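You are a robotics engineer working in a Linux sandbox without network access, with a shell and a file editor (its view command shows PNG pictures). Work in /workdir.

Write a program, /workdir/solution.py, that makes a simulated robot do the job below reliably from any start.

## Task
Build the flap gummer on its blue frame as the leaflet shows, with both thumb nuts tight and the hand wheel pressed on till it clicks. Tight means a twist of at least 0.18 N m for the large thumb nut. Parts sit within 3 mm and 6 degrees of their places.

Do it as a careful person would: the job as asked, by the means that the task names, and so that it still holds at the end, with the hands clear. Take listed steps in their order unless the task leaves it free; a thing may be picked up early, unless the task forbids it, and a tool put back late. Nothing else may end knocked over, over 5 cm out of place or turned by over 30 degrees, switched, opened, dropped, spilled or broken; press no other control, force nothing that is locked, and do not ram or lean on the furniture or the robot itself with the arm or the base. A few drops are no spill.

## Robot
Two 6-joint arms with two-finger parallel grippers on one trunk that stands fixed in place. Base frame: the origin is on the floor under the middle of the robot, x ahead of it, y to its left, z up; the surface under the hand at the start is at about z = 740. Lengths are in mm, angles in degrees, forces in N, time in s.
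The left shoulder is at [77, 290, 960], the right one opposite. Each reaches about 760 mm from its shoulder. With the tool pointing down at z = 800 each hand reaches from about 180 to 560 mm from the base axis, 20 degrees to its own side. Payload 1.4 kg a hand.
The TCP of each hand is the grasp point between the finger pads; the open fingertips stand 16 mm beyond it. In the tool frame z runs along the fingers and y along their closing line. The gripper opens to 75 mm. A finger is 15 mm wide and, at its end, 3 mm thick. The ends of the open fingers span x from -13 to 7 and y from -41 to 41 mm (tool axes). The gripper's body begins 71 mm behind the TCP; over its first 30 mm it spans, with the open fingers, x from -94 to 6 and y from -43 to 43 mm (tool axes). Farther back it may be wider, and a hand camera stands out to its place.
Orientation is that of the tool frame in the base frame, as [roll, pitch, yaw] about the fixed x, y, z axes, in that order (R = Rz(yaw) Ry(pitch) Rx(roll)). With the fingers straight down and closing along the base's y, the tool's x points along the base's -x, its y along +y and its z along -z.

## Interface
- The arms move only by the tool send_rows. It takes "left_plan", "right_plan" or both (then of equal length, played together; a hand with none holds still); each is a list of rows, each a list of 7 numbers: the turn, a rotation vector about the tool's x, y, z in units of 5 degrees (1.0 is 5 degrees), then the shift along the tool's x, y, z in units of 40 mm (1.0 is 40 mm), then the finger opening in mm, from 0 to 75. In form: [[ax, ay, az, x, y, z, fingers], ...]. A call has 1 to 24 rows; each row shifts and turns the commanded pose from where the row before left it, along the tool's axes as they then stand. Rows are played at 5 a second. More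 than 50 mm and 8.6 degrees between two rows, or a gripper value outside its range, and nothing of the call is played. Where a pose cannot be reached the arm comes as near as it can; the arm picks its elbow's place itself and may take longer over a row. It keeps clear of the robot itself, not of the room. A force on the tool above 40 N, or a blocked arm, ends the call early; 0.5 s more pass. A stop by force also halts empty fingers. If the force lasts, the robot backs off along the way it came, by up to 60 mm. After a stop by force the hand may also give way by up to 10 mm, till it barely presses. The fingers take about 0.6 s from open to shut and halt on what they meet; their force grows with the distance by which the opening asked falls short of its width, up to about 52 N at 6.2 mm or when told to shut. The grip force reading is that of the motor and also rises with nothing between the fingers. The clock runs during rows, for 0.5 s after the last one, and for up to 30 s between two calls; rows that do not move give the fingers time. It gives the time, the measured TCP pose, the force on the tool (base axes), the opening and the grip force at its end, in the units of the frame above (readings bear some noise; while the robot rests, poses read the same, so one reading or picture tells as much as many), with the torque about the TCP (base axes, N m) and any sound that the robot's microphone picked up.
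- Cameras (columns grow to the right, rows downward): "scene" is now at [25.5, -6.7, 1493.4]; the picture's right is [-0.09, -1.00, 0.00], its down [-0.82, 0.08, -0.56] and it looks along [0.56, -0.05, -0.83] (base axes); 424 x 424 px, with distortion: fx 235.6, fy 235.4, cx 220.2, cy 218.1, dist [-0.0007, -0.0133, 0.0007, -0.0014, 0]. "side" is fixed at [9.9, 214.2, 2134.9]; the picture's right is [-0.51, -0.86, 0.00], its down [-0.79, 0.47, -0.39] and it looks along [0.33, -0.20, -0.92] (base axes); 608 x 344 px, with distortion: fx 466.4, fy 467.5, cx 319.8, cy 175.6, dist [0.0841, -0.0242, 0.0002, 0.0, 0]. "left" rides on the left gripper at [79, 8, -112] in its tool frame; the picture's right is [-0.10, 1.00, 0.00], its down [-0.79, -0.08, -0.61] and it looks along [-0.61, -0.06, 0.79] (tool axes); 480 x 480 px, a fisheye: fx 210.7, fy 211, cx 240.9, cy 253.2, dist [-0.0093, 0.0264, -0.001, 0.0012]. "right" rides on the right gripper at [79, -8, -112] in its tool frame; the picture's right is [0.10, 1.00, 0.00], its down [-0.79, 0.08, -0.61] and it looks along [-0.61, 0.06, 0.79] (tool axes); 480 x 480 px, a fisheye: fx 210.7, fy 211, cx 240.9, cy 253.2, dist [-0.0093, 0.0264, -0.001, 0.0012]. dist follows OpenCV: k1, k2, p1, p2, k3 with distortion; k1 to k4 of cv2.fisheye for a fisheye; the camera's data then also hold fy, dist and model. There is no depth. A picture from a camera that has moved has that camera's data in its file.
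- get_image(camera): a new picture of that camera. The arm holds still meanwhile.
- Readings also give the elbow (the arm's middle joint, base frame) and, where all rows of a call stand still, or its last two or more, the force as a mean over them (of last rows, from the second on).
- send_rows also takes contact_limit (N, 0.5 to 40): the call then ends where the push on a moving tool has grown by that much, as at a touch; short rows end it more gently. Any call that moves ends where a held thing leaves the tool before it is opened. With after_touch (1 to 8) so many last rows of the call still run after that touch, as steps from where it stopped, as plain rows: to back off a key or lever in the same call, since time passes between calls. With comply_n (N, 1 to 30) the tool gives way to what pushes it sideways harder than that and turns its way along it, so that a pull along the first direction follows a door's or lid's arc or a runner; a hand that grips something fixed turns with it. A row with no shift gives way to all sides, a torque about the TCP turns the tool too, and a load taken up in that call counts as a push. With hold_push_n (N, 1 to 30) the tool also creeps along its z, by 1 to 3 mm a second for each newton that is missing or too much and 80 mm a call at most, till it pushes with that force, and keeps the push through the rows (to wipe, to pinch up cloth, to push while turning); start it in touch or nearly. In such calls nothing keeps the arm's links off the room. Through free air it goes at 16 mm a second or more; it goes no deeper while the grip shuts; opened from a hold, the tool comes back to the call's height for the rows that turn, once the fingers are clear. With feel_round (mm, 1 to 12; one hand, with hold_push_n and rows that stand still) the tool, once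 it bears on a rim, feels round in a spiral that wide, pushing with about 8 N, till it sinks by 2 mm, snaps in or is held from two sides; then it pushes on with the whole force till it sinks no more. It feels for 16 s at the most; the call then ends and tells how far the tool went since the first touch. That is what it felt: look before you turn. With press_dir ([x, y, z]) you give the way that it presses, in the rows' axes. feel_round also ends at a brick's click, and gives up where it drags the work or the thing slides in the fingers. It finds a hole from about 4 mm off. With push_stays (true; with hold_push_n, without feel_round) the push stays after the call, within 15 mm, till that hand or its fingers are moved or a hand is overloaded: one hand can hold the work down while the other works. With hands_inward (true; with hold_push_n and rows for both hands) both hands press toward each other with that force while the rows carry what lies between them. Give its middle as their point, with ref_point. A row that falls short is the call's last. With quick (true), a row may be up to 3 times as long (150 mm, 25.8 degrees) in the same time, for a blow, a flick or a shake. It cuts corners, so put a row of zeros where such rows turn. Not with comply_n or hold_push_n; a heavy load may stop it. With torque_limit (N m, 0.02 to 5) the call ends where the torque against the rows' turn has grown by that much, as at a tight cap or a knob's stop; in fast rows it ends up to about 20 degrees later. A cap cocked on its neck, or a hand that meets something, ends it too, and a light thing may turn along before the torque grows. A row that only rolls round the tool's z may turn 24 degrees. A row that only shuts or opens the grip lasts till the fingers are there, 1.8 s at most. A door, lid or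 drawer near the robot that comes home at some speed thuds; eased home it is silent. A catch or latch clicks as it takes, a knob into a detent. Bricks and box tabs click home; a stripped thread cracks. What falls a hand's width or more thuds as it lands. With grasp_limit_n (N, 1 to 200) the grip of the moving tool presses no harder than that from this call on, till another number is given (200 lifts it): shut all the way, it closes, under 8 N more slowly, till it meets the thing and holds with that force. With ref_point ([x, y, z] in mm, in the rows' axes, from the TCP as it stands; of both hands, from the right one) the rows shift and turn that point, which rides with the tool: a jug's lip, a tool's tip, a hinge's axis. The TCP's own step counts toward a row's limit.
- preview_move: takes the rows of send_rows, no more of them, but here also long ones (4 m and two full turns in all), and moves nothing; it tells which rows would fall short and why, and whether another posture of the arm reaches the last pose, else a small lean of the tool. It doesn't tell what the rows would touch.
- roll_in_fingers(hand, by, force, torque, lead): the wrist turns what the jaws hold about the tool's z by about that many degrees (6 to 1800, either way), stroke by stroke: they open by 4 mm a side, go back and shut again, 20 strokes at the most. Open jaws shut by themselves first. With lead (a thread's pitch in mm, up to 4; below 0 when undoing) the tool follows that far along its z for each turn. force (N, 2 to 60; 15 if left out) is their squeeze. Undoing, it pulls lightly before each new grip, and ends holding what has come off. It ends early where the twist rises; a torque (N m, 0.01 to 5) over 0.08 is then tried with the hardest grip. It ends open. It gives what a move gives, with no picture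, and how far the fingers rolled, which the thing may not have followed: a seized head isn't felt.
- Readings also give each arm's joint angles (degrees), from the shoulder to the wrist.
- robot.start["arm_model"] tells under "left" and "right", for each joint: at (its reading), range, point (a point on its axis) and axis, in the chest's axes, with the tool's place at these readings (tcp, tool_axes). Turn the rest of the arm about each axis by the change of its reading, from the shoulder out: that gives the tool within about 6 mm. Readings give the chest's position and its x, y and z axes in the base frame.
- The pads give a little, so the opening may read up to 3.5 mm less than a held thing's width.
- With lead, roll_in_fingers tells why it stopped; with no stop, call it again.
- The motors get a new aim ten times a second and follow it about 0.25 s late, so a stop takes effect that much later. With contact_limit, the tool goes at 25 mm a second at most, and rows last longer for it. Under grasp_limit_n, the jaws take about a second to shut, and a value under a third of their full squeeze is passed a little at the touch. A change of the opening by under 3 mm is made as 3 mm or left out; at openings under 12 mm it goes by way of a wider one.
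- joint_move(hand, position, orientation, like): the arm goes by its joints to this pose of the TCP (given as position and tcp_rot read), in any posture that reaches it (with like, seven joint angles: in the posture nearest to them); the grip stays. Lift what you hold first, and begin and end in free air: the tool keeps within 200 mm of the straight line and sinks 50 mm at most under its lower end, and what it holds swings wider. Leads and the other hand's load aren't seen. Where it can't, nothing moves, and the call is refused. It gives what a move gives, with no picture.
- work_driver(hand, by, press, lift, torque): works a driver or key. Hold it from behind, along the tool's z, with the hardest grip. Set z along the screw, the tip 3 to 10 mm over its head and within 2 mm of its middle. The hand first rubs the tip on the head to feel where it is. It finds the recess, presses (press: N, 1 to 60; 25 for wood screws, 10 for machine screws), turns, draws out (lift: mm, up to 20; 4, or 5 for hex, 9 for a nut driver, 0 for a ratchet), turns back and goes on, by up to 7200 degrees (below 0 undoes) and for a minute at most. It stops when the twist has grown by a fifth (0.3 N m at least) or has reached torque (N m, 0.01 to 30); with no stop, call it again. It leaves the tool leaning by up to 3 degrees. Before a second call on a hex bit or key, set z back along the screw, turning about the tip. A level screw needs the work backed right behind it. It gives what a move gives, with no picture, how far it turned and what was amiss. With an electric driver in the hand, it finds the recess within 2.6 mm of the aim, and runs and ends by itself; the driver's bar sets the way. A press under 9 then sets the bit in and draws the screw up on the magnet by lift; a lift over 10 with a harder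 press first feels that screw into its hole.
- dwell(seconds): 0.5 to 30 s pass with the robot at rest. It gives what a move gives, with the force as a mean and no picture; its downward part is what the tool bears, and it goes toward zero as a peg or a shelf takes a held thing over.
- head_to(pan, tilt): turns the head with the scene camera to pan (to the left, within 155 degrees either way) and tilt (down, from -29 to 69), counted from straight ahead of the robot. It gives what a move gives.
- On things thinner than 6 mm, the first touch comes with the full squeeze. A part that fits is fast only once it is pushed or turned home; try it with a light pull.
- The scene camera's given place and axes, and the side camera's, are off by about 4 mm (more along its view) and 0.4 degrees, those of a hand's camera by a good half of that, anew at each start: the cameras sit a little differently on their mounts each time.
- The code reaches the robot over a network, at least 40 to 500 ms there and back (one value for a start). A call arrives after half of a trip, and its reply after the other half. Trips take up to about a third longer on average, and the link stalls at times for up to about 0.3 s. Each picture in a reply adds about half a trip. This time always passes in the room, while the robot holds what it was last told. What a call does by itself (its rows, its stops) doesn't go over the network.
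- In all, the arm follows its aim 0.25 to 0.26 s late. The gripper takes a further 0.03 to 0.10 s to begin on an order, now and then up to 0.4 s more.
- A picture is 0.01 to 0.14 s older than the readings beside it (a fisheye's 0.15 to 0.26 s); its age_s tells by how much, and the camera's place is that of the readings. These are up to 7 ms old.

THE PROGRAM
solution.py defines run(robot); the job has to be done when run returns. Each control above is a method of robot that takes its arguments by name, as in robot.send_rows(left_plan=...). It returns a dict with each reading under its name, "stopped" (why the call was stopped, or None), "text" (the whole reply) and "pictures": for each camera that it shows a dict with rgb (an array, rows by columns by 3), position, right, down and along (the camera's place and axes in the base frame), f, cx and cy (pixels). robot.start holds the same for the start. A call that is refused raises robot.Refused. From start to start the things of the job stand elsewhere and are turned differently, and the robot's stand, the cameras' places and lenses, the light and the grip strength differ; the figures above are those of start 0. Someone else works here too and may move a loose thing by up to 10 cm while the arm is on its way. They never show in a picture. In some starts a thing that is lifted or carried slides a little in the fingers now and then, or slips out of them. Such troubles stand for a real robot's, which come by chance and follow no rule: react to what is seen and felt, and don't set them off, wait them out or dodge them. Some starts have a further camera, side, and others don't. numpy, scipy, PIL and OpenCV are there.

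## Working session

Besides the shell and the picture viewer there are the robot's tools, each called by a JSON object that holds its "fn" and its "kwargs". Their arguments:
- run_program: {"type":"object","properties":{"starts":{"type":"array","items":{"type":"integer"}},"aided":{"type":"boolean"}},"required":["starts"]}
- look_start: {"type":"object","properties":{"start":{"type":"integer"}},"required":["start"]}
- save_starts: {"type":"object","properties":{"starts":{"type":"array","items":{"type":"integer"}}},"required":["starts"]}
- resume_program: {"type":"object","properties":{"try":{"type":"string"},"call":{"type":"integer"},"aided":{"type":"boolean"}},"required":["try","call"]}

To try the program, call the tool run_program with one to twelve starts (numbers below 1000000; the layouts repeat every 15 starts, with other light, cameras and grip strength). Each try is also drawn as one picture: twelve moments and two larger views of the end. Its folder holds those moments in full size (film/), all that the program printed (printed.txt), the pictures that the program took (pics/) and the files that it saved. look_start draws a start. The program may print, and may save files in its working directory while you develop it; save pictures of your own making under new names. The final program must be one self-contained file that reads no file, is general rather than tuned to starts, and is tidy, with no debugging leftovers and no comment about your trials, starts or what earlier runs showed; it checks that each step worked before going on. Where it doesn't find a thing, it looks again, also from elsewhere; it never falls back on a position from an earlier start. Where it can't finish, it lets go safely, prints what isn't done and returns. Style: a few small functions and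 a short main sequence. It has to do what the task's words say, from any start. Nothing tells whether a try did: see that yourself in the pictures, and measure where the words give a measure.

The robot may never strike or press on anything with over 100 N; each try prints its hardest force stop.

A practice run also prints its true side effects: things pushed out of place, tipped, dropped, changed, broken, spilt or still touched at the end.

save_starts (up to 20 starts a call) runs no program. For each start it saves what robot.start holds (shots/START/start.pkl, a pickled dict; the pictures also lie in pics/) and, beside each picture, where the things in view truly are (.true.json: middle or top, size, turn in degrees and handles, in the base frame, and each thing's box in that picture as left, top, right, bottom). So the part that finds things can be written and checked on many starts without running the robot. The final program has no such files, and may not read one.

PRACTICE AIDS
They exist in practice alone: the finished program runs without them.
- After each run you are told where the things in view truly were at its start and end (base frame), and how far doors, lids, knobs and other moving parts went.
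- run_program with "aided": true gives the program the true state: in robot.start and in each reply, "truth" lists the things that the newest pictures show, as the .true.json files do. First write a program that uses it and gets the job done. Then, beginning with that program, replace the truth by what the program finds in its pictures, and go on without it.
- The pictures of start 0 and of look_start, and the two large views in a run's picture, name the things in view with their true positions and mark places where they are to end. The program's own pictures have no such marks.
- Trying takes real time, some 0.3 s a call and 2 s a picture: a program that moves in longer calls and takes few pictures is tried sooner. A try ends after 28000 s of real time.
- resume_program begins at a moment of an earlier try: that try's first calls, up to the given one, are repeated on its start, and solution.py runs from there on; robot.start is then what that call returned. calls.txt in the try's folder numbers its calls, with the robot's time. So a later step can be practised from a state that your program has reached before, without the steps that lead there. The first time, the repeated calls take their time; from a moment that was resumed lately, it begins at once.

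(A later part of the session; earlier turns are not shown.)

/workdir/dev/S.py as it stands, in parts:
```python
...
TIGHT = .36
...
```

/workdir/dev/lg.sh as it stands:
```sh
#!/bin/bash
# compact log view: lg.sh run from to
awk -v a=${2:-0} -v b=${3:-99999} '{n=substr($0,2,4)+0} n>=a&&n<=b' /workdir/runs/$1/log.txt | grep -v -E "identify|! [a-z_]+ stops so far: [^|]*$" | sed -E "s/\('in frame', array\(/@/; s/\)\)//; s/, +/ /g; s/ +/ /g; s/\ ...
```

View /tmp/o.png

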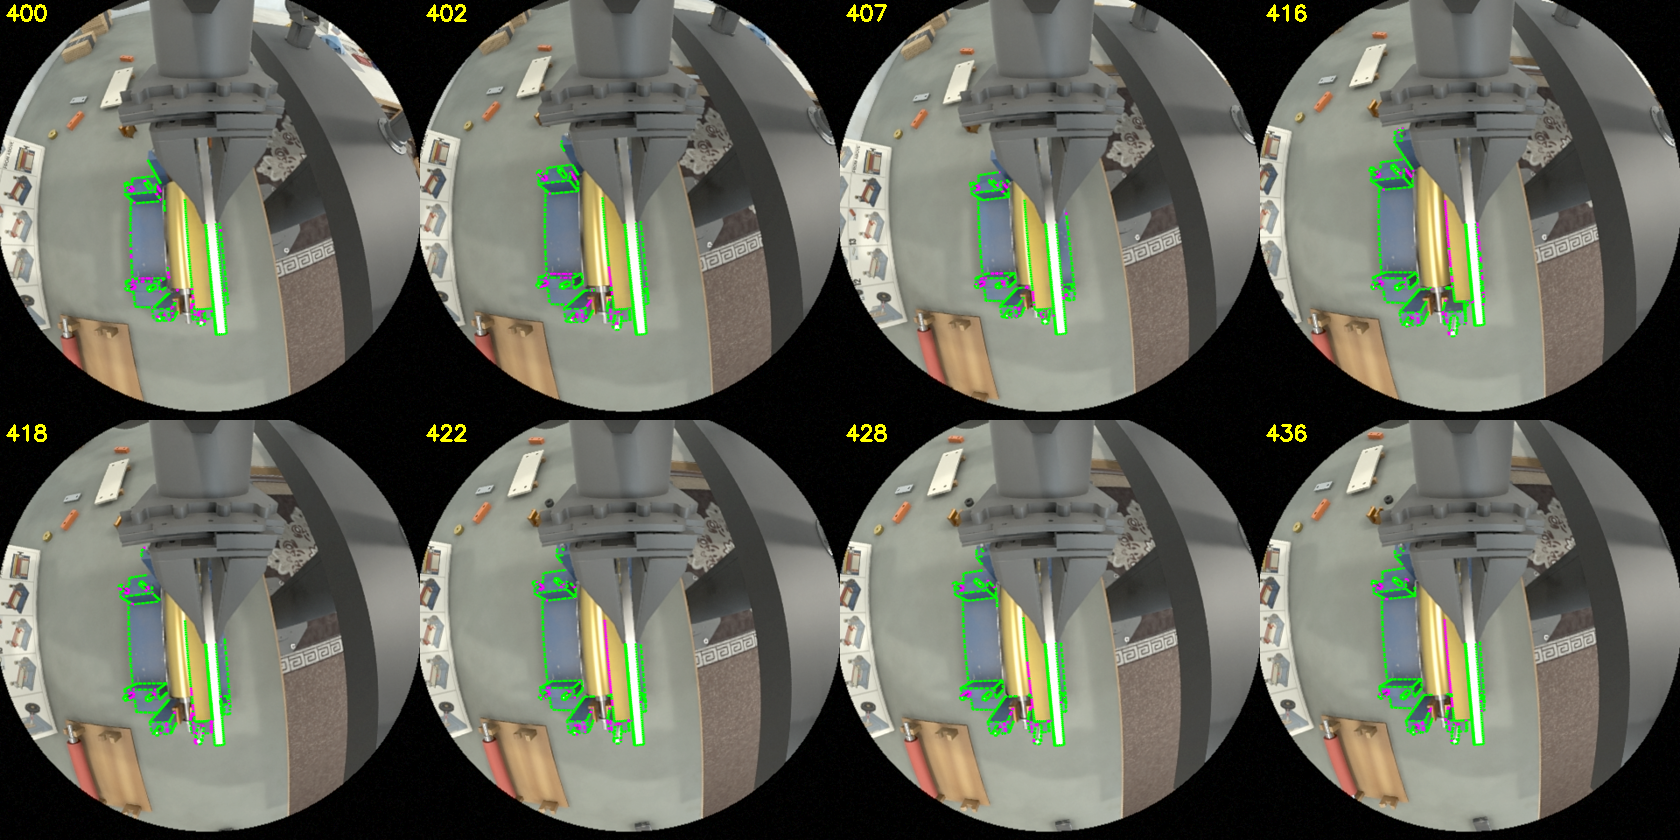

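```bash
cd /workdir && K=wiper C=1 G=3 S=520 ./py dev/show.py 023_start55 400 402 407 && cat src/c_vision.py && grep -n "wiper" -A6 src/b_shapes.py | head -30
```

```text
# ---------------------------------------------------------------- seeing

def tint(rgb):
    red, green, blue = np.moveaxis(rgb, -1, 0)
    light = (red + green + blue) / 3 + .2
    return np.stack([(red - blue) / light, (green - (red + blue) / 2) / light, np.log(np.maximum(light, .1) / 1.2)], -1)


def cast(scene, rays):
    """Depth, colour and normal at which rays from the camera meet the scene: (shape, pose in the camera) pairs."""
    normals = np.vstack([shape.normals @ where[:3, :3].T for shape, where in scene]).astype(np.float32)
    offsets = np.concatenate([shape.offsets + shape.normals @ where[:3, :3].T @ where[:3, 3] for shape, where in scene])
    solids = [solid for shape, _ in scene for solid in shape.solids]
    first = np.cumsum([0] + [len(solid.offsets) for solid in solids[:-1]])
    slope = rays.astype(np.float32) @ normals.T + np.float32(1e-9)
    reach, far = (offsets - .03).astype(np.float32) / slope, np.float32(1e9)
    enter = np.where(slope < 0, reach, -far)
    near = np.maximum.reduceat(enter, first, 1)
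    near[(near > np.minimum.reduceat(np.where(slope < 0, far, reach), first, 1)) | (near < 0)] = far
    depth, colours = near.min(1), np.array([solid.colour for solid in solids])
    return depth, np.where(depth < far, colours[near.argmin(1)], 0), normals[(enter == depth[:, None]).argmax(1)]


class View:
    """A picture of a hand's fisheye camera, balanced on the grey gripper so that the bench is about 1, 1, 1."""

    def __init__(self, picture, hand):
        self.hand, self.joints = hand, hand.joints
        self.focal, self.centre = np.float32([(picture["f"], picture["fy"]), (picture["cx"], picture["cy"])])
        self.bend = np.float32([*picture["dist"][::-1], 1])
        self.gripper = Shape(*finger(-1, hand.gap, 1.2), *finger(1, hand.gap, 1.2), *PALM, step=50)
        grey = picture["rgb"][400:450, 215:265].mean((0, 1)) + 1
        self.white = 100 * grey / grey.mean() * [1.025, 1.01, .965]
        self.raw = picture["rgb"]

    @property
    @functools.lru_cache(5)
    def rgb(self):
        return np.float32(self.raw / self.white)

    @property
    def pose(self):
        return self.hand.tool_at(self.joints) @ self.hand.mount

    def project(self, points):
        """Pixels of points in the camera's axes."""
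        off = norm(points[..., :2])[..., None] + 1e-9
        angle = np.arctan2(off, points[..., 2:])
        return points[..., :2] / off * angle * np.polyval(self.bend, angle ** 2) * self.focal + self.centre

    def rays(self, pixels):
        flat = (pixels - self.centre) / self.focal
        angle = off = norm(flat)[..., None] + 1e-9
        for _ in range(8):
            angle = off / np.polyval(self.bend, angle ** 2)
        return np.concatenate([flat / off * np.sin(angle), np.cos(angle)], -1)

    def inside(self, pixels):
        return ((pixels > 3) & (pixels < len(self.raw) - 4)).all(-1) & (norm(pixels - self.centre) < 235)

    def hidden(self, pixels):
        """Whether the gripper covers these pixels."""
        mask = np.zeros(self.raw.shape[:2], np.uint8)
        for solid in self.gripper.solids:
            for face in solid.faces:
                cv2.fillConvexPoly(mask, self.project(carry(inv(self.hand.mount), face)).round().astype(np.int32), 1)
        return cv2.remap(cv2.dilate(mask, np.ones((11, 11))), pixels.astype(np.float32), None, cv2.INTER_NEAREST) > 0

    def sample(self, pixels, smooth=cv2.INTER_LINEAR):
        return cv2.remap(self.rgb, pixels.astype(np.float32), None, smooth)

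    def scene(self, shape, where, others):
        """The shape, the gripper and such other things as lie in line with the shape, in the camera's axes."""
        if others is None:
            return [(shape, inv(self.pose) @ where)]
        back = inv(self.pose)
        scene = [(s, back @ p) for s, p in [(shape, where), *[(o.shape, o.pose) for o in others]]]
        middles = np.array([carry(p, s.middle)[0] for s, p in scene])
        sizes = np.arcsin(np.minimum([s.radius for s, _ in scene] / norm(middles), 1))
        near = np.arccos(np.clip(unit(middles) @ unit(middles[0]), -1, 1)) < sizes + sizes[0]
        return [*itertools.compress(scene, near), (self.gripper, inv(self.hand.mount))]


class Edges:
    """The edges of a shape that should show in a view, and the steps of colour that are due across them."""

    def __init__(self, view, shape, where, others, most=800):
        scene = view.scene(shape, where, others)
        self.view, self.pose = view, scene[0][1]
        points, tangents, bevels = shape.outline(inv(self.pose)[:3, 3])
        seen = carry(self.pose, points)
        keep = np.flatnonzero(view.inside(view.project(seen)))
        keep = keep[np.linspace(0, len(keep) - 1, min(len(keep), most)).astype(int)]
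        keep = keep[cast(scene, unit(seen[keep]))[0] > norm(seen[keep]) - 1 - 4 * bevels[keep]]
        if len(keep) < 8:
            raise Trouble("the thing is out of sight")
        pixels = view.project(seen[keep])
        across = unit(view.project(seen[keep] + .1 * tangents[keep] @ self.pose[:3, :3].T) - pixels) @ [[0, 1], [-1, 0]]
        gap = (.9 + 95 * bevels[keep] / norm(seen[keep]))[:, None] * across
        (_, a, facing_a), (_, b, facing_b) = (cast(scene, view.rays(pixels + s * gap)) for s in BOTH)
        real = ((a != b) | ((facing_a * facing_b).sum(1) < .8)) & (a + b > 0) & (a != FINGER) & (b != FINGER)
        if real.sum() < 8:
            raise Trouble("the thing is hidden")
        self.points, self.pixels, self.across = points[keep[real]], pixels[real], across[real]
        step = np.nan_to_num(TINTS[b[real]] - TINTS[a[real]])
        hue = norm(step[:, :2])[:, None]
        self.due = np.where(hue > .3, step * [1, 1, 0] / (.4 * hue ** 2 + 1e-6), np.sign(step) * [0, 0, 6.5])
        self.worth = np.where(self.due.any(1), 1, .5)
        sorts = 64 * np.maximum(a, b)[real] + 4 * np.minimum(a, b)[real] + np.abs(tangents[keep[real]]).argmax(1)
        self.rarity = (np.bincount(sorts)[sorts] + 6.0) ** -.6

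    def share(self, weights):
        """How much of the edges these weights stand for; each sort of edge has a say, however short it is."""
        return self.rarity @ weights / (self.rarity @ self.worth + .5)

    def contrast(self, before, after):
        agree = np.clip(np.einsum("ijk,ik->ij", tint(after) - tint(before), self.due), 0, 1)
        step = norm(after - before) / (np.einsum("ijk->ij", after + before) / 3 + .6)
        return np.where(self.worth[:, None] < 1, .5, agree) * step ** 2 / (step ** 2 + .12 ** 2)

    def search(self, reach):
        """Lists the steps in the picture along each edge's normal, with their weights."""
        offsets = np.arange(-reach - 1.5, reach + 1.6, .5)
        lines = self.pixels[:, None] + offsets[:, None] * self.across[:, None]
        along = (self.across @ [[0, 1], [-1, 0]])[:, None]
        colours = sum(self.view.sample(lines + s * along, cv2.INTER_CUBIC) for s in (-.8, 0, .8)) / 3
        steps = norm(colours[:, 2:] - colours[:, :-2])
        a, b, c = steps[:, 1:-3], steps[:, 2:-2], steps[:, 3:-1]
        peak = (b > a) & (b >= c)
        self.offsets = offsets[3:-3] + peak * .25 * (a - c) / np.minimum(a - 2 * b + c, -1e-6)
        self.weights = peak * self.contrast(colours[:, :-6], colours[:, 6:])

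    def match(self, moved, blur):
        weights = self.weights * np.exp(-(self.offsets - moved[:, None]) ** 2 / (2 * blur ** 2))
        best = np.arange(len(moved)), weights.argmax(1)
        return self.offsets[best] - moved, weights[best]

    def slopes(self):
        """How far each edge moves in the picture when the shape turns or shifts in its own axes."""
        seen = carry(self.pose, self.points)
        slope = np.stack([((self.view.project(seen + .01 * axis) - self.pixels) * self.across).sum(1) * 100
                          for axis in self.pose[:3, :3].T], 1)
        return np.hstack([np.radians(np.cross(self.points, slope)), slope])

    def best_slide(self, reach):
        """The pixel of the edges' middle before and after the slide that lays them best on the picture, and a score."""
        stride = 1 + reach // 12
        slides = np.mgrid[-reach:reach + 1:stride, -reach:reach + 1:stride].reshape(2, -1).T
        sides = (self.view.sample((self.pixels + s * (.5 + .7 * stride) * self.across)[:, None] + slides) for s in BOTH)
        scores = self.share(self.contrast(*sides))
        return self.pixels.mean(0) + [(0, 0), slides[scores.argmax()]], scores.max()


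def slide(view, shape, guess, reach, others=()):
    """Moves the shape level by up to about reach, to where its edges agree best with the picture."""
    edges = Edges(view, shape, guess, others, 250)
    middle = carry(guess, edges.points.mean(0))[0] - view.pose[:3, 3]
    pixels, score = edges.best_slide(int(reach * view.focal[0] / norm(middle)) + 1)
    old, new = (ray * middle[2] / min(ray[2], -.1) for ray in view.rays(pixels) @ view.pose[:3, :3].T)
    return shift(*(new - old)[:2]) @ guess, score


class Fit:
    """A shape's pose as seen in a view, the share of its edges that were found, and how certain the pose is."""

    def __init__(self, view, where, share, certainty):
        self.view, self.in_camera, self.share, self.certainty = view, inv(view.pose) @ where, share, certainty

    @property
    def pose(self):
        return self.view.pose @ self.in_camera


def refine(view, shape, guess, spread, others=(), blurs=(3, 1.5, .8), start=None):
    """Lays the shape's edges on the picture. spread: how far off the guess may be, as turns and shifts in the
    shape's axes."""
    where, trust = guess if start is None else start, np.diag(1 / np.square(spread, dtype=float))
    for blur in blurs:
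        edges = Edges(view, shape, where, others)
        edges.search(int(2 * blur + 1.5))
        slopes, strayed, change = edges.slopes(), difference(guess, where), np.zeros(6)
        for narrowing in (1, 1, .8, .8, .6, .6, .6):
            errors, weights = edges.match(slopes @ change, blur * narrowing)
            pull = slopes.T * weights * min(4, 400 / len(weights))
            change += np.linalg.solve(pull @ slopes + trust, pull @ errors - trust @ (change + strayed))
        where = where @ nudge(change)
    return Fit(view, where, edges.share(edges.match(slopes @ change, 1)[1]), pull @ slopes)

137:    "wiper": Shape(box(100, 4.05, (0, 22), "steel"), box(81.5, (-20.25, -4.05), (5, 6.6), "yellow")),
138-    "cap": Shape(box(11, 28.9, (0, 8.4), "steel"), hole(0, -20, 8.4, 3.35), hole(0, 20, 8.4, 3.35)),
139-    "buffer": Shape(peg(0, 0, (0, 9.3), 9, "black"), hole(0, 0, 9.3, 3.3)),
140-    "nut": Shape(peg(0, 0, (0, 12.1), 12.5, "brass"), hole(0, 0, 12.1, 2.95)),
141-    "wheel": Shape(peg(0, 0, (15, 23), 27, "black"), peg(0, 0, (0, 15), 9, "black"), peg(0, 0, (22, 23.2), 6, "brass")),
142-    "table": Shape(box(79.9, 28, (0, 5.8), "cream"), *[hole(s * 66, t * 14, 5.8, 3.4) for s in BOTH for t in BOTH]),
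143-    "fence": Shape(box(7, 25.8, (0, 15.6), "orange"), hole(0, -14, 15.6, 3.4), hole(0, 14, 15.6, 3.4)),
```

View /tmp/o.png

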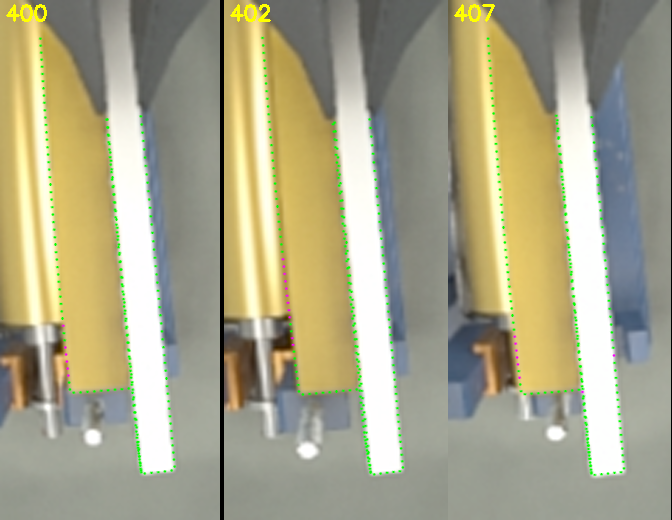

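```bash
cd /workdir && sed -n 108,136p src/b_shapes.py; N=400 W=150 dev/lg.sh 023_start55 470 1090 | grep -E "plan|fit wiper.*@|dip|PRINT" | sed -E 's/fit wiper //; s/moved //' | head -50
```

```text
def finger(s, gap, more=0.0, colour="finger"):
    """One finger in the tool's axes, grown by more."""
    rings = [[(x, s * (gap / 2 + y), z) for x, y in ((back - more, -more), (5.5 + more, -more),
                                                     (5.5 + more, thick + more), (back - more, thick + more))]
             for z, back, thick in ((16 + more, -5, 3), (-10, -26, 9), (-35, -45, 20), (-52, -83, 28), (-64, -90, 28))]
    return [Solid(a, b, colour) for a, b in zip(rings, rings[1:])]


@functools.lru_cache
def finger_points(gap):
    return Shape(*finger(-1, gap), *finger(1, gap), step=7).points


BOTH = (-1, 1)
PALM = [box((-90, 3), 44, (-90, -68), "finger"), peg(-44, 0, (-250, -90), 30, "finger")]
CAMERA = Solid(*[[(x, y, z) for x, z in ((90, -102), (106, -124), (84, -141), (67, -120))] for y in (-22, 22)], "finger")
HOUSING = Shape(*PALM, CAMERA, box((-45, -12), 22, (-90, -68), "finger"), box((3, 70), 15, (-140, -120), "finger"), step=16).points
SHAPES = {
    "frame": Shape(box(105, (-69.5, 71.2), (0, 21.8), "blue", 2.4), *frame_end(-1), *frame_end(1), step=2.5),
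    "block": Shape(box(10.3, 5.4, (0, 4), "bronze"),
                   *[prism(10.3, [(s * 5.4, 0), (s * 9.6, 0), (s * 9.6, 30.6), (s * 7, 30.6), (s * 5.4, 29)], "bronze")
                     for s in BOTH],
                   *[box((t * 7.6, t * 10.3), (s * 9.6, s * 13.3), (0, 30.6), "bronze") for s in BOTH for t in BOTH]),
    "trough": Shape(box(74.5, 23.5, (0, 1.5), "steel"), *[box(75.8, (s * 23.5, s * 25), (0, 22.8), "steel") for s in BOTH],
                    *[box((s * 74.3, s * 75.8), 23.5, (0, 22.8), "steel") for s in BOTH]),
    "brass roller": Shape(axle(69, 17, "brass"), axle(78.2, 7.6), axle(102.8, 4.9), axle((102, 106), 7.3),
                          axle((106, 119), 3.7)),
    "red roller": Shape(axle(69, 13.9, "red"), axle(78.2, 7.6), axle(102.8, 4.9)),
471 0.90 [0 -0.8 -0.1 0.1 -0.1 -1.2] @[-3.5 -0.8 -176.4 14.3 109.2 24.2] TRUE [21.8 119.2] foot 21 tilt 4
476 plan wiper 16.0 l w8.2 t0 c0 [294 132]>[345 119] q[-27 21 27 -50 -1 116] 
489 0.82 [-1.4 0.2 0 0.4 -0.9 -3.7] @[-1.6 0.3 -0.1 0.2 52.8 134.3] TRUE [3.8 46.2] foot 143 tilt 1
492 0.70 [-2.4 1.6 0 -0.1 -0.7 13.2] @[-2.5 1.8 -0.1 -0.4 52.2 123] TRUE [-0.1 45] foot 115 tilt 1
496 0.80 [1 -1.5 0.1 0.5 0.8 -9.3] @[-2.3 0.6 0 -2.4 48.2 113.9] TRUE [-3.9 42.7] foot 115 tilt 0
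498 dip 22.9 went 22.4 F [-1.1 -0.2 -1.0]
501 0.63 [-1.2 -1.9 0 0.2 -0.3 4.3] @[-1.1 -1.7 0.2 0.7 52.6 70.3] TRUE [-1.1 45.9] foot 67 tilt 2
508 0.69 [-0.9 -1.5 0.1 -0.1 -0.4 0.4] @[-2.4 -0.9 -0.1 -2.6 49.1 72.4] TRUE [-1.9 41.8] foot 65 tilt 3
515 dip 26.1 went 4.8 F [-1.8 -0.3 11.5]
517 0.63 [-0.5 -0.4 0 -0.3 -0.2 -0.7] @[-1.5 -0.3 -0.1 -1 49.5 69.5] TRUE [-2 43.8] foot 61 tilt 5
520 dip 23.1 went 2.3 F [-5.5 0.5 8.5]
522 0.63 [-0.1 0.7 0 -0.1 0 -0.8] @[-0.6 0.5 0.1 -1.3 50.5 69.6] TRUE [-2 43.8] foot 61 tilt 6
529 dip 22.6 went 2.4 F [-1.4 -1.2 12.5]
531 0.66 [-0.2 -0.1 0 0.1 -0.1 0.1] @[-1.5 0.4 -0.1 -1.8 49 69.4] TRUE [-1.9 42.8] foot 61 tilt 5
537 dip 22.8 went 2.7 F [-4.8 -0.1 12.1]
539 0.64 [0 0.1 -0.1 -0.2 0 -0.4] @[-0.5 0.1 0 -1 50.5 68.2] TRUE [-1 43.9] foot 61 tilt 6
546 dip 21.3 went 2.0 F [-2.5 -0.7 10.2]
548 0.66 [-0.1 0 0.2 0.1 0 -0.2] @[-1.3 0.4 0.1 -2.3 49.1 68.1] TRUE [-1.9 42.8] foot 61 tilt 6
550 dip 21.7 went 2.2 F [-3.5 -0.4 12.0]
552 0.64 [-0.2 -0.6 -0.1 0 -0.1 0.3] @[-1 -0.3 -0.1 -1.2 49.1 68.6] TRUE [-1.9 42.8] foot 61 tilt 6
559 0.63 [0.1 0.6 0 -0.1 0.1 -0.3] @[-0.6 0.9 -0.4 -1.4 49.5 69.6] TRUE [-2 43.8] foot 61 tilt 6
566 dip 21.7 went 2.1 F [-4.8 -0.1 11.2]
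568 0.68 [0.1 -0.8 -0.1 0.6 0 1.5] @[-0.8 -0.5 -0.1 1.6 50.2 69.9] TRUE [2.1 43.1] foot 62 tilt 6
575 0.62 [0.1 0.9 0 -0.5 0.1 -1.1] @[-0.9 0.7 0.1 -2.1 48.1 69.5] TRUE [-1.9 42.8] foot 61 tilt 6
582 dip 21.6 went 1.8 F [-3.1 1.0 12.1]
582 PRINT Trying again since the wiper does not go in.
587 0.87 [3 2.4 0 -0.2 1.1 -7] @[4.9 -5.6 -177.2 17.9 106.8 16.5] TRUE [14 116.1] foot 17 tilt 7
593 plan wiper 18.9 l w8.2 t0 c5 [296 132]>[346 113] q[-21 19 32 -53 -2 110] 
607 0.74 [-1.5 0.9 0 -0.2 -0.8 -3.5] @[-1.4 1.6 0.3 -1.5 50.2 129.6] TRUE [1.1 42] foot 134 tilt 1
609 0.80 [-0.1 -1.5 0 -0.2 0 0.8] @[0.1 -1.2 0.5 -0.3 53.6 110.4] TRUE [-0.1 45.9] foot 114 tilt 2
615 0.79 [-2.3 -0.3 0 2.3 -0.6 6.9] @[-2.9 -0.7 0.2 1.6 50.2 118] TRUE [0.1 43] foot 116 tilt 1
620 dip 29.1 went 20.2 F [-1.3 2.2 1.7]
622 0.64 [-1.3 3 0.4 -1.3 -0.6 0.1] @[-0.7 2.6 0.4 -0.5 55.6 105.3] TRUE [-1.3 47.9] foot 98 tilt 5
627 0.73 [-0.9 1.9 0 0.1 -0.3 -1.3] @[-2.5 3.4 -0.1 -0.1 53.1 101.7] TRUE [-3.3 47.7] foot 99 tilt 4
634 dip 10.9 went 3.6 F [-2.3 1.8 0.6]
636 0.63 [0.4 1.3 0.2 -1.4 0 -1.5] @[0.8 -0.9 0.2 5.9 56.6 106.2] TRUE [5.7 48.4] foot 105 tilt 6
638 0.68 [-0.6 1.2 0.1 0.4 -0.2 0.8] @[-0.8 0.4 0.1 2 53.1 106.1] TRUE [-0.2 46.9] foot 106 tilt 6
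641 dip 16.1 went 14.4 F [-2.1 0.3 -0.5]
644 0.61 [0.6 -3.1 -0.1 -0.4 0.3 0.8] @[0.2 -3.2 -0.2 0.2 52.3 67.8] TRUE [-0.1 45.9] foot 65 tilt 6
651 0.62 [0.2 -0.9 0.2 0.4 -0.1 0.6] @[0.1 -2.3 0.2 -1 48.3 70.5] TRUE [-1.9 42.8] foot 69 tilt 6
658 dip 25.6 went 2.4 F [-5.4 -1.8 11.8]
660 0.56 [2.5 0.5 1.3 3.2 0.5 5.5] @[1 0.1 -0.8 0.3 51.1 78.9] TRUE [-2 43.8] foot 69 tilt 4
667 0.60 [-1.1 -4.7 -0.6 -1.3 -0.4 -5.4] @[-0.2 -4.5 -0.8 -1.5 50.7 74.9] TRUE [-2 43.8] foot 69 tilt 5
674 dip 32.8 went 2.7 F [-5.1 -1.5 16.9]
677 0.61 [-0.1 -4.8 0.7 1.7 -0.6 -5.4] @[-1.1 -5.8 -1.4 -0.6 51.8 73.6] TRUE [-3.1 44.7] foot 68 tilt 5
684 0.43 [-1 -3.4 -1.8 -1 0.8 -3.6] @[-0.7 -3.2 -2.2 -6.2 52 84.2] TRUE [-3.1 45.7] foot 67 tilt 8
684 0.41 [-0.8 -3.8 -1.2 -1.7 0.6 -4.3] @[-0.5 -3.6 -1.7 -12 52.1 83.6] TRUE [-3.1 45.7] foot 67 tilt 8
684 0.35 [-2.2 17.2 -1.9 2.5 0.8 13] @[-1.8 17.4 -2.2 2.3 51.6 100.9] TRUE [-3.1 45.7] foot 67 tilt 8
684 0.45 [-2 23.1 -2 11.7 0.1 7.1] @[-1.6 23.3 -2.4 6.5 51.2 89.9] TRUE [-3.1 45.7] foot 67 tilt 8
684 0.34 [-1 7.9 -0.9 5 0 5.7] @[-0.7 8.1 -1.3 -0.2 51.1 98.6] TRUE [-3.1 45.7] foot 67 tilt 8
```

```bash
cd /workdir && N=110 W=140 dev/lg.sh 023_start45 794 945 | grep -v -E "fit frame|grip 45"
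```

```text
794 fit buffer 0.68 moved [-0.3 -0.4 0 0 0.8 -2.6] @[-0.1 -0.6 0 89.6 36 114.6] TRUE [89.1 34.4] foot 119 tilt 0
794 fit buffer 0.66 moved [0.6 -3.6 0 0.3 0.9 -7] @[2.3 -2.8 0 89.9 36.3 116.2] TRUE [89.1 34.4] foot 119 tilt 0
794 fit buffer 0.53 moved [0.6 -3.9 0 -0.3 0.6 -7.7] @[2.5 -3 0 89.5 35.7 121.5] TRUE [89.1 34.4] foot 119 tilt 0
794 fit buffer 0.34 moved [0 -2.2 0 -1.6 -0.1 -0.6] @[1.1 -1.9 0 88.6 34.5 136.6] TRUE [89.1 34.4] foot 119 tilt 0
794 fit buffer 0.21 moved [0.5 -0.6 0 1.4 2.6 -0.1] @[0.8 -0.3 0 89.9 38.3 147.1] TRUE [89.1 34.4] foot 119 tilt 0
794 see_mounted [-0.3 -0.4 0 0.7 0.2 -2.6] 
794 mount 
794 CHECKPOINT 12
794 plan nut 27.4 r w25 t0 c0 [527 -253]>[484 -88] q[32 58 -19 -39 -2 90] || l w25 t20 c0 [484 -88]>[498 234] q[-22 42 -15 -26 20 -83] 
794 plan nut 27.3 r w25 t0 c0 [392 -330]>[484 -88] q[32 58 -19 -39 -2 90] || l w25 t20 c0 [484 -88]>[498 234] q[-22 42 -15 -26 20 -83] 
797 fit nut 0.60 moved [0.3 0 0 -0.4 0.7 0] z 0.0 
799 fit nut 0.61 moved [0.1 0.3 0 0.9 -0.8 0.4] z 0.4 
801 settle 1 calls left [0 -0.1 -0.1 -1 -0.8 0]
802 dip 13.1 went 3.7 F [-1.9 0.0 5.4]
802 along sight -0.1
803 grip 0/200 -> 24.3 52.3 z 18.4 F [1.4 -0.8 0.3]
804 pick True 
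808 fit nut 0.57 moved [-0.1 0.5 0 -0.1 0 -0.1] @[1.1 0.2 2.3 220.3 119.9 24.6] 
809 lower off [-0.1 0 0.2 0.5 0.3 0.2] 
811 grip 0/200 -> 24.3 52.1 z 20.8 F [0.4 0.5 0.6]
812 grip 46/200 -> 45.6 0.0 z 20.9 F [2.3 1.1 0.7]
813 set_down 
813 plan nut 31.0 r w25 t0 c0 [527 -253]>[428 -172] q[25 44 7 -52 -2 67] || l w25 t30 c0 [428 -172]>[498 234] q[-15 34 -8 -37 29 73] 
813 plan nut 18.9 l w25 t20 c0 [485 -87]>[498 234] q[-22 42 -15 -26 20 -83] 
820 fit nut 0.85 moved [1.9 -1.5 0 2.4 -1.6 1.8] z 1.8 
822 fit nut 0.81 moved [2.5 -1.2 0 -0.8 2 0] z 1.9 
823 settle 0 calls left [-0.4 -0.3 -0.2 -0.2 -0.6 0]
824 dip 16.0 went 1.3 F [-5.1 7.4 2.5]
824 along sight 5.0
825 grip 0/200 -> 24.3 51.9 z 25.5 F [-0.3 0.3 0.9]
826 pick True 
829 fit nut 0.60 moved [0.1 0.4 0 0.6 0 -0] @[0.2 0.7 -0.3 -89.3 36.4 169] 
831 lower off [-0.1 -0.1 -0.1 0.7 -0.3 -0.3] 
832 fit nut 0.57 moved [0.1 -0.3 0 0.2 0 -0] @[0.2 -0.3 0.1 -90.4 35.1 144.5] 
836 settle 4 calls left [0.2 -0.1 0.4 0.4 -0.2 0]
837 dip 18.5 went 4.0 F [0.0 -0.7 4.8]
837 along sight -2.5
838 lower off [0.3 -0.1 0.3 -2.1 -1.9 1.8] 
839 fit nut 0.64 moved [-0.1 0.4 0 -0.2 0.1 -0] @[-0.5 0.3 -0.2 -88.8 33.4 141.6] 
843 settle 4 calls left [-0.1 -0.6 -0.1 0.2 0.2 0]
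844 dip 16.1 went 3.6 F [-2.8 0.2 2.6]
844 along sight -0.4
845 lower off [0.1 0.1 0.1 -0.7 -0.6 0.1] 
846 fit nut 0.64 moved [0 0.3 0 0 0.1 -0] @[-0.1 0.3 0 -89.4 34.8 143.7] 
849 settle 3 calls left [-0.1 -0.5 0.3 0.1 0.1 0]
850 dip 19.4 went 10.3 F [-3.7 0.6 1.4]
850 enter 
851 push lead [0 1.2 0.7 -0.4 -2.2 -0] short [-0.1 -0.1 0 0.4 0.7 0.1] off [-0.5 -0.5 0 -0.8 1.8 1.3] gap 24.3 F [0.5 0.7 2.3] [0.0 0.15 0.0
851 twist 0.06 arc 30 short [-0.1 -0.1 0 0.4 0.7 0.1] T [0.0 0.15 0.06] gap 24.3 51.9
852 grip 0/200 -> 24.3 52.3 z 155.5 F [-0.8 1.4 -1.1]
853 grip 46/200 -> 46.4 0.0 z 155.6 F [0.2 1.0 -0.3]
860 lower off [0.1 0.3 -0.1 -0.4 -0.5 -0.8] 
861 fit nut 0.79 moved [0.5 2.4 0 1.3 0.7 1.2] @[0.5 2.4 0 -88.7 36.1 134.7] 
861 fit nut 0.79 moved [0.4 2.6 0 1 0.6 7.4] @[0.4 2.6 0 -89 36 134.4] 
861 fit nut 0.79 moved [0.4 2.5 0 1.2 0.6 4.6] @[0.4 2.5 0 -88.8 36 134.6] 
861 fit nut 0.79 moved [0.5 2.4 0 1.3 0.7 0.7] @[0.5 2.4 0 -88.7 36.1 134.7] 
861 see_mounted [0.5 2.4 0 0.4 -1.4 7.7] 
862 settle 1 calls left [0.2 0.5 -0.3 -0.3 -0.6 -1.6]
863 grip 0/20 -> 25.5 17.1 z 145.4 F [0.9 0.5 -0.3]
865 push lead [0 1.2 0.7 -0.1 0.2 0] short [0.2 0 -0.1 0.1 -0.1 0.2] off [0.1 0.1 0.3 -0.8 0.4 0.6] gap 25.5 F [-1.5 0.4 3.2] [-0.06 -0.08 0
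865 twist 0.04 arc 230 short [0.2 0 -0.1 0.1 -0.1 0.2] T [-0.06 -0.08 0.04] gap 25.5 17.0
870 fit nut 0.80 moved [0.9 0.9 0 1.3 0.9 -0.8] @[0.9 0.9 0 -88.7 36.3 133.9] 
870 fit nut 0.80 moved [0.7 1.4 0 0.9 0.6 6.5] @[0.7 1.4 0 -89.1 36 133.5] 
870 fit nut 0.80 moved [0.8 1.1 0 1 0.7 3.7] @[0.8 1.1 0 -89 36.1 133.7] 
870 fit nut 0.80 moved [0.9 1 0 1.2 0.8 -0.1] @[0.9 1 0 -88.8 36.2 133.9] 
870 see_mounted [0.9 0.9 0 0.5 -1.4 6.9] 
871 settle 1 calls left [-0.3 0.2 0.2 -1.1 0 0.9]
872 grip 0/20 -> 24.3 13.9 z 143.1 F [-0.7 0.2 -0.7]
874 push lead [0 1.2 0.7 -0.1 0.2 0] short [0.1 -0.6 0.4 -0.3 0 0.3] off [0.4 -0.2 0.3 -0.3 0.5 2.5] gap 24.3 F [1.6 -0.4 4.1] [-0.12 -0.04 
874 twist 0.01 arc 230 short [0.1 -0.6 0.4 -0.3 0 0.3] T [-0.12 -0.04 0.01] gap 24.3 20.1
879 fit nut 0.79 moved [1.3 2.1 0 1.4 0.8 -0.5] @[1.3 2.1 0 -88.6 36.2 133.4] 
879 fit nut 0.79 moved [1.2 2.4 0 1.1 0.7 6.2] @[1.2 2.4 0 -88.9 36.1 133.2] 
879 fit nut 0.79 moved [1.3 2.3 0 1.3 0.7 3.3] @[1.3 2.3 0 -88.7 36.1 133.3] 
879 fit nut 0.79 moved [1.3 2.1 0 1.4 0.8 -0.6] @[1.3 2.1 0 -88.6 36.2 133.4] 
879 see_mounted [1.3 2.1 0 0.4 -1.6 6.4] 
880 settle 1 calls left [0.1 0 0 0.4 -0.2 1.3]
881 grip 0/20 -> 25.5 19.0 z 142.3 F [-2.3 0.5 -0.6]
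883 push lead [0 1.2 0.7 -0.1 0.2 0] short [0.2 -0.9 0.9 -0.7 0 0.4] off [0.7 -0.3 0.4 -0.6 0.8 3.2] gap 25.1 F [2.9 -0.5 4.2] [-0.08 -0.01 
883 twist -0.03 arc 230 short [0.2 -0.9 0.9 -0.7 0 0.4] T [-0.08 -0.01 -0.03] gap 25.1 18.7
888 fit nut 0.78 moved [1.9 1.9 0 1.1 0.8 -0.9] @[1.9 1.9 0 -88.9 36.2 132.5] 
888 fit nut 0.78 moved [1.9 2.1 0 0.8 0.7 5.2] @[1.9 2.1 0 -89.2 36.1 132.2] 
888 fit nut 0.78 moved [1.9 2.1 0 0.9 0.7 2.3] @[1.9 2.1 0 -89.1 36.1 132.3] 
888 fit nut 0.78 moved [1.9 1.8 0 1.1 0.8 -1.5] @[1.9 1.8 0 -88.9 36.2 132.5] 
888 see_mounted [1.9 1.9 0 0.5 -1.2 5.5] 
888 settle 0 calls left [0.1 -0.3 0 0.5 -0.1 1.6]
889 grip 0/20 -> 25.1 18.9 z 142.5 F [-0.7 -0.3 0.4]
891 push lead [0 1.2 0.7 -0.1 0.2 0] short [0.2 -0.6 0.3 -0.2 0 0.2] off [0.5 -0.3 0.4 -1.1 0.8 3.4] gap 25.1 F [-0.9 -1.0 0.4] [-0.04 -0.05
891 twist 0.03 arc 230 short [0.2 -0.6 0.3 -0.2 0 0.2] T [-0.04 -0.05 0.03] gap 25.1 17.8
896 fit nut 0.78 moved [0.8 2.1 0 1.1 0.7 -0.6] @[0.8 2.1 0 -88.9 36.1 131.9] 
896 fit nut 0.78 moved [0.7 2.4 0 0.8 0.6 4.6] @[0.7 2.4 0 -89.2 36 131.6] 
896 fit nut 0.78 moved [0.8 2.2 0 0.9 0.7 1.8] @[0.8 2.2 0 -89.1 36.1 131.8] 
896 fit nut 0.78 moved [0.8 2 0 1.1 0.8 -2.1] @[0.8 2 0 -88.9 36.2 131.9] 
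896 see_mounted [0.8 2.1 0 0.4 -1.2 4.9] 
896 settle 0 calls left [-0.1 -0.3 0 0.3 -0.1 -0]
897 grip 0/20 -> 25.1 19.4 z 144.1 F [-1.4 0.3 0.9]
```

```bash
cd /workdir && cat > dev/nl.sh <<'EOF'
#!/bin/bash
# nut log: nl.sh run from to
N=9999 W=${W:-130} dev/lg.sh $1 $2 $3 | grep -E "plan|PRINT|twist|see_mounted|dip |enter|tighten|TROUBLE|GAVE|along|CHECK" | sed -E 's/twist ([-0-9.]+) arc ([0-9]+) short.*/T\1\/\2/; s/see_mounted \[[^ ]+ [^ ]+ [^ ]+ [^ ]+ [^ ]+ ([^ ]+)\]/h\1/; s/dip ([-0-9.]+) went ([-0-9.]+).*/d\1>\2/; s/along sight /as/; s/^[0-9]+ (T[-0-9]|h[-0-9]|as|tighten)/\1/; s/tighten False/F/; s/tighten True/TIGHT/' | awk '/plan|PRINT|CHECK|GAVE/{printf "\n%s\n",$0;next}{printf "%s ",$0}' | grep -v "^$" | sed -E 's/ +/ /g'
EOF
chmod +x dev/nl.sh; dev/nl.sh 023_start45 896 1216; echo; dev/nl.sh 023_start46 774 1300
```

```text
h4.9 T0.00/230 h4.4 T0.01/230 h4 T0.05/230 h3.3 T-0.03/230 h2.4 T0.01/60 T0.02/60 T0.01/60 T0.04/50 F h2 T-0.02/60 T0.49/60 TIGHT 
945 CHECKPOINT 13
945 plan nut 26.1 r w25 t20 c0 [527 -253]>[441 64] q[44 54 -44 -30 3 16] 
956 pick TROUBLE the nut is not where it was 
956 PRINT Trying again since the nut is not where it was.
965 plan nut 24.1 l w25 t50 c0 [428 -255]>[404 488] q[44 43 17 -63 -50 -86] || l w25 t0 c0 [404 488]>[441 64] q[-27 40 -18 -23 -1 
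976 d18.2>8.5 as-0.1 
987 plan nut 11.7 l w25 t0 c0 [406 490]>[441 64] q[-27 40 -18 -23 -1 102] 
996 d13.7>4.2 as0.1 1010 d18.5>7.9 as1.4 1020 d18.0>1.4 1024 d17.9>2.3 1029 d19.3>7.8 as0.5 1038 d12.2>1.1 as0.9 1054 d15.5>2.6 as-0.9 1069 d31.7>15.9 1080 d25.9>9.4 1080 enter TROUBLE the nut does not go in 1080 screw_on TROUBLE the nut does not go on its stud 
1080 PRINT Trying again since the nut does not go on its stud.
1090 plan nut 12.0 l w25 t10 c0 [407 490]>[443 61] q[-31 44 -25 -27 7 46] 
1099 d13.9>5.1 as-0.7 1113 d18.0>8.9 1113 enter T0.00/165 h8.6 T0.01/235 h8.3 T-0.02/235 h7.1 T0.06/235 h7.1 T0.00/235 h5.9 T0.02/235 h6 T0.04/235 h6.3 T0.01/235 h4.7 T0.00/235 h3.7 T0.09/235 h3.4 T0.11/235 h2.8 T0.65/60 TIGHT 
1216 CHECKPOINT 14
1216 plan wheel 20.5 r w54 t45 c0 [405 -484]>[418 53] q[27 58 -13 -58 57 21] 

h1.5 
774 CHECKPOINT 12
774 plan nut 19.5 r w25 t30 c0 [655 -259]>[372 -580] q[-49 43 9 -59 30 77] || r w25 t0 c0 [372 -580]>[378 -70] q[42 29 1 -29 1 96]
774 plan nut 16.4 l w25 t10 c0 [433 522]>[378 -70] q[-49 54 -44 -20 5 38] 
784 d23.1>2.1 as11.3 788 d11.9>1.2 as1.0 806 d26.5>1.4 811 d26.7>1.4 820 d26.1>1.4 836 d26.0>1.7 852 d26.9>2.0 861 d27.2>1.4 876 d26.6>1.3 892 d27.6>2.2 892 enter TROUBLE the nut does not go in 892 screw_on TROUBLE the nut does not go on its stud 
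892 PRINT Trying again since the nut does not go on its stud.
902 plan nut 19.5 r w25 t30 c0 [655 -259]>[372 -580] q[-49 43 9 -59 30 77] || r w25 t0 c0 [372 -580]>[380 -69] q[41 31 -1 -30 1 82
902 plan nut 17.2 l w25 t10 c0 [427 522]>[380 -69] q[-49 55 -45 -21 2 9] 
912 d22.7>1.9 as10.8 917 d12.4>1.3 as1.5 918 pick TROUBLE the fingers did not get the nut 
918 PRINT Trying again since the fingers did not get the nut.
927 plan nut 19.5 r w25 t30 c0 [655 -259]>[372 -580] q[-49 43 9 -59 30 77] || r w25 t0 c0 [372 -580]>[380 -69] q[41 31 -1 -30 1 82
927 plan nut 17.2 l w25 t10 c0 [424 507]>[380 -69] q[-49 55 -45 -21 2 9] 
935 d11.4>1.6 as0.1 936 pick TROUBLE the fingers did not get the nut 
936 PRINT Trying again since the fingers did not get the nut.
945 plan nut 19.5 r w25 t30 c0 [655 -259]>[372 -580] q[-49 43 9 -59 30 77] || r w25 t0 c0 [372 -580]>[380 -69] q[41 31 -1 -30 1 82
945 plan nut 23.2 l w25 t50 c0 [412 523]>[380 -69] q[-30 48 -9 -45 -49 97] 
956 d16.2>5.8 as0.7 
966 plan nut 9.2 r w25 t0 c0 [373 -580]>[380 -69] q[41 31 -1 -30 1 82] 
966 plan nut 23.2 l w25 t50 c0 [412 523]>[380 -69] q[-30 48 -9 -45 -49 97] 
974 d14.1>4.6 as-0.0 987 d19.7>10.2 987 enter T0.02/210 h6.7 T0.03/230 h6.4 T0.02/230 h6 T0.02/230 h5.4 T0.02/230 h4.5 T0.05/230 h4.2 T0.02/230 h3.1 T0.01/230 h2.7 T0.05/60 T0.01/60 T-0.01/60 T0.03/50 F h1.7 T0.06/60 T0.07/60 T0.27/60 T0.18/50 F h1.5 T0.44/60 TIGHT 
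1096 CHECKPOINT 13
1096 plan nut 18.8 l w25 t50 c0 [412 523]>[415 104] q[-6 27 28 -68 -49 106] 
1102 plan nut 18.7 l w25 t50 c0 [428 526]>[415 104] q[-6 27 28 -68 -49 106] 
1112 pick TROUBLE the fingers did not get the nut 
1112 PRINT Trying again since the fingers did not get the nut.
1197 plan nut 36.4 r w25 t53 c0 [742 -404]>[456 240] q[55 72 -32 -92 -7 -7] || l w25 t0 c0 [456 240]>[415 108] q[-23 31 -3 -30 0 8
1205 d15.5>5.1 as0.7 
1216 plan nut 9.1 l w25 t0 c0 [459 249]>[415 108] q[-23 31 -3 -30 0 88] 
1228 d13.7>6.1 as-1.6 1238 d18.5>8.6 1238 enter T0.00/215 h8.5 T0.00/235 h7.3 T0.03/235 h6.5 T0.00/235 h6.3 T0.02/235 h5.5 T0.00/235 
```

```bash
cd /workdir && N=30 W=150 dev/lg.sh 023_start46 775 812; C=0 G=4 S=420 ./py dev/show.py 023_start46 779 781 795 798 1102 1108 1110 1121
```

```text
777 fit nut 0.44 moved [0 -0.3 0 1.9 5.7 -3.9] z -3.9 
779 fit nut 0.34 moved [0.3 -0.1 0 -2.4 0 2.9] z -1.0 
783 settle 3 calls left [-0.5 -0.2 -0.1 -4.2 -2 0]
784 dip 23.1 went 2.1 F [-3.3 -3.0 9.3]
784 along sight 11.3
787 settle 2 calls left [-0.1 -0.2 0.2 -0.7 -0.2 0]
788 dip 11.9 went 1.2 F [-2.1 -2.5 5.7]
788 along sight 1.0
789 grip 0/200 -> 21.2 57.0 z 30.4 F [-0.7 -0.7 1.0]
790 pick True 
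794 fit nut 0.25 moved [-0.1 -0.1 0 -0.6 0.3 0] @[0.8 -1 0.2 -89.4 36.2 153.2] 
794 fit nut 0.25 moved [0 -0.1 0 4.2 0.1 0] @[0.8 -1.1 0.2 -89.5 36.3 153.2] 
794 fit nut 0.38 moved [-0.1 0.3 0 3.5 -0.4 0] @[1.2 -1 0.2 -90 27 153] 
794 fit nut 0.24 moved [-0.1 -0.1 0 -0.5 0.3 0] @[0.8 -1 0.2 -89.4 36 153] 
794 fit nut 0.25 moved [-0.1 -0.1 0 -0.8 0.2 0] @[0.7 -1 0.2 -89.4 36.3 153.4] 
794 fit nut 0.25 moved [-0.2 -0.1 0 -0.7 0.3 -0] @[0.3 -1 0.2 -89.3 36.1 153.1] 
794 fit nut 0.25 moved [-0.1 -0.1 0 -0.7 0.2 -0] @[1.2 -1 0.2 -89.4 36.3 153.2] 
794 fit frame 0.42 moved [-0.2 -0.4 0.7 3.5 -3.2 1.4] z 1.5 
795 lower off [1.3 -1.4 -0.2 -4 -2.6 -7] 
796 fit nut 0.40 moved [-0.1 0.1 0 0.1 -0.3 0] @[-1.4 1.4 -0.1 -93.4 32.3 151.8] 
796 fit nut 0.40 moved [-0.1 0.1 0 5 -0.3 0] @[-1.4 1.4 -0.1 -93.4 32.3 151.8] 
796 fit nut 0.40 moved [-0.1 0.1 0 -4.9 -0.3 -0] @[-1.4 1.4 -0.1 -93.4 32.2 151.8] 
796 fit nut 0.40 moved [-0.1 0 0 0.3 -0.3 0] @[-1.4 1.4 -0.1 -93.4 32.1 151.6] 
796 fit nut 0.40 moved [-0.1 0.1 0 -0.2 -0.3 0] @[-1.4 1.4 -0.1 -93.4 32.5 152] 
796 fit nut 0.40 moved [-0.1 0.3 0 0 -0.4 0] @[-1.7 1.3 -0.1 -93.4 32.3 151.9] 
796 fit nut 0.40 moved [-0.1 -0.2 0 0.2 -0.3 0] @[-1.1 1.4 -0.1 -93.4 32.3 151.8] 
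796 fit frame 0.50 moved [0.1 0.2 -0.3 -1.6 0.8 0.2] z 1.8 
801 settle 5 calls left [0.2 -1 -1.2 -0.2 -0.5 0]
802 fit nut 0.41 moved [-0.3 0.1 0 -0.1 -0.1 -0] @[-0.4 1.7 1.2 -90.9 33.8 151.3] 
802 fit nut 0.41 moved [-0.3 0.1 0 4.9 -0.1 0] @[-0.3 1.7 1.2 -90.9 33.9 151.3] 
```

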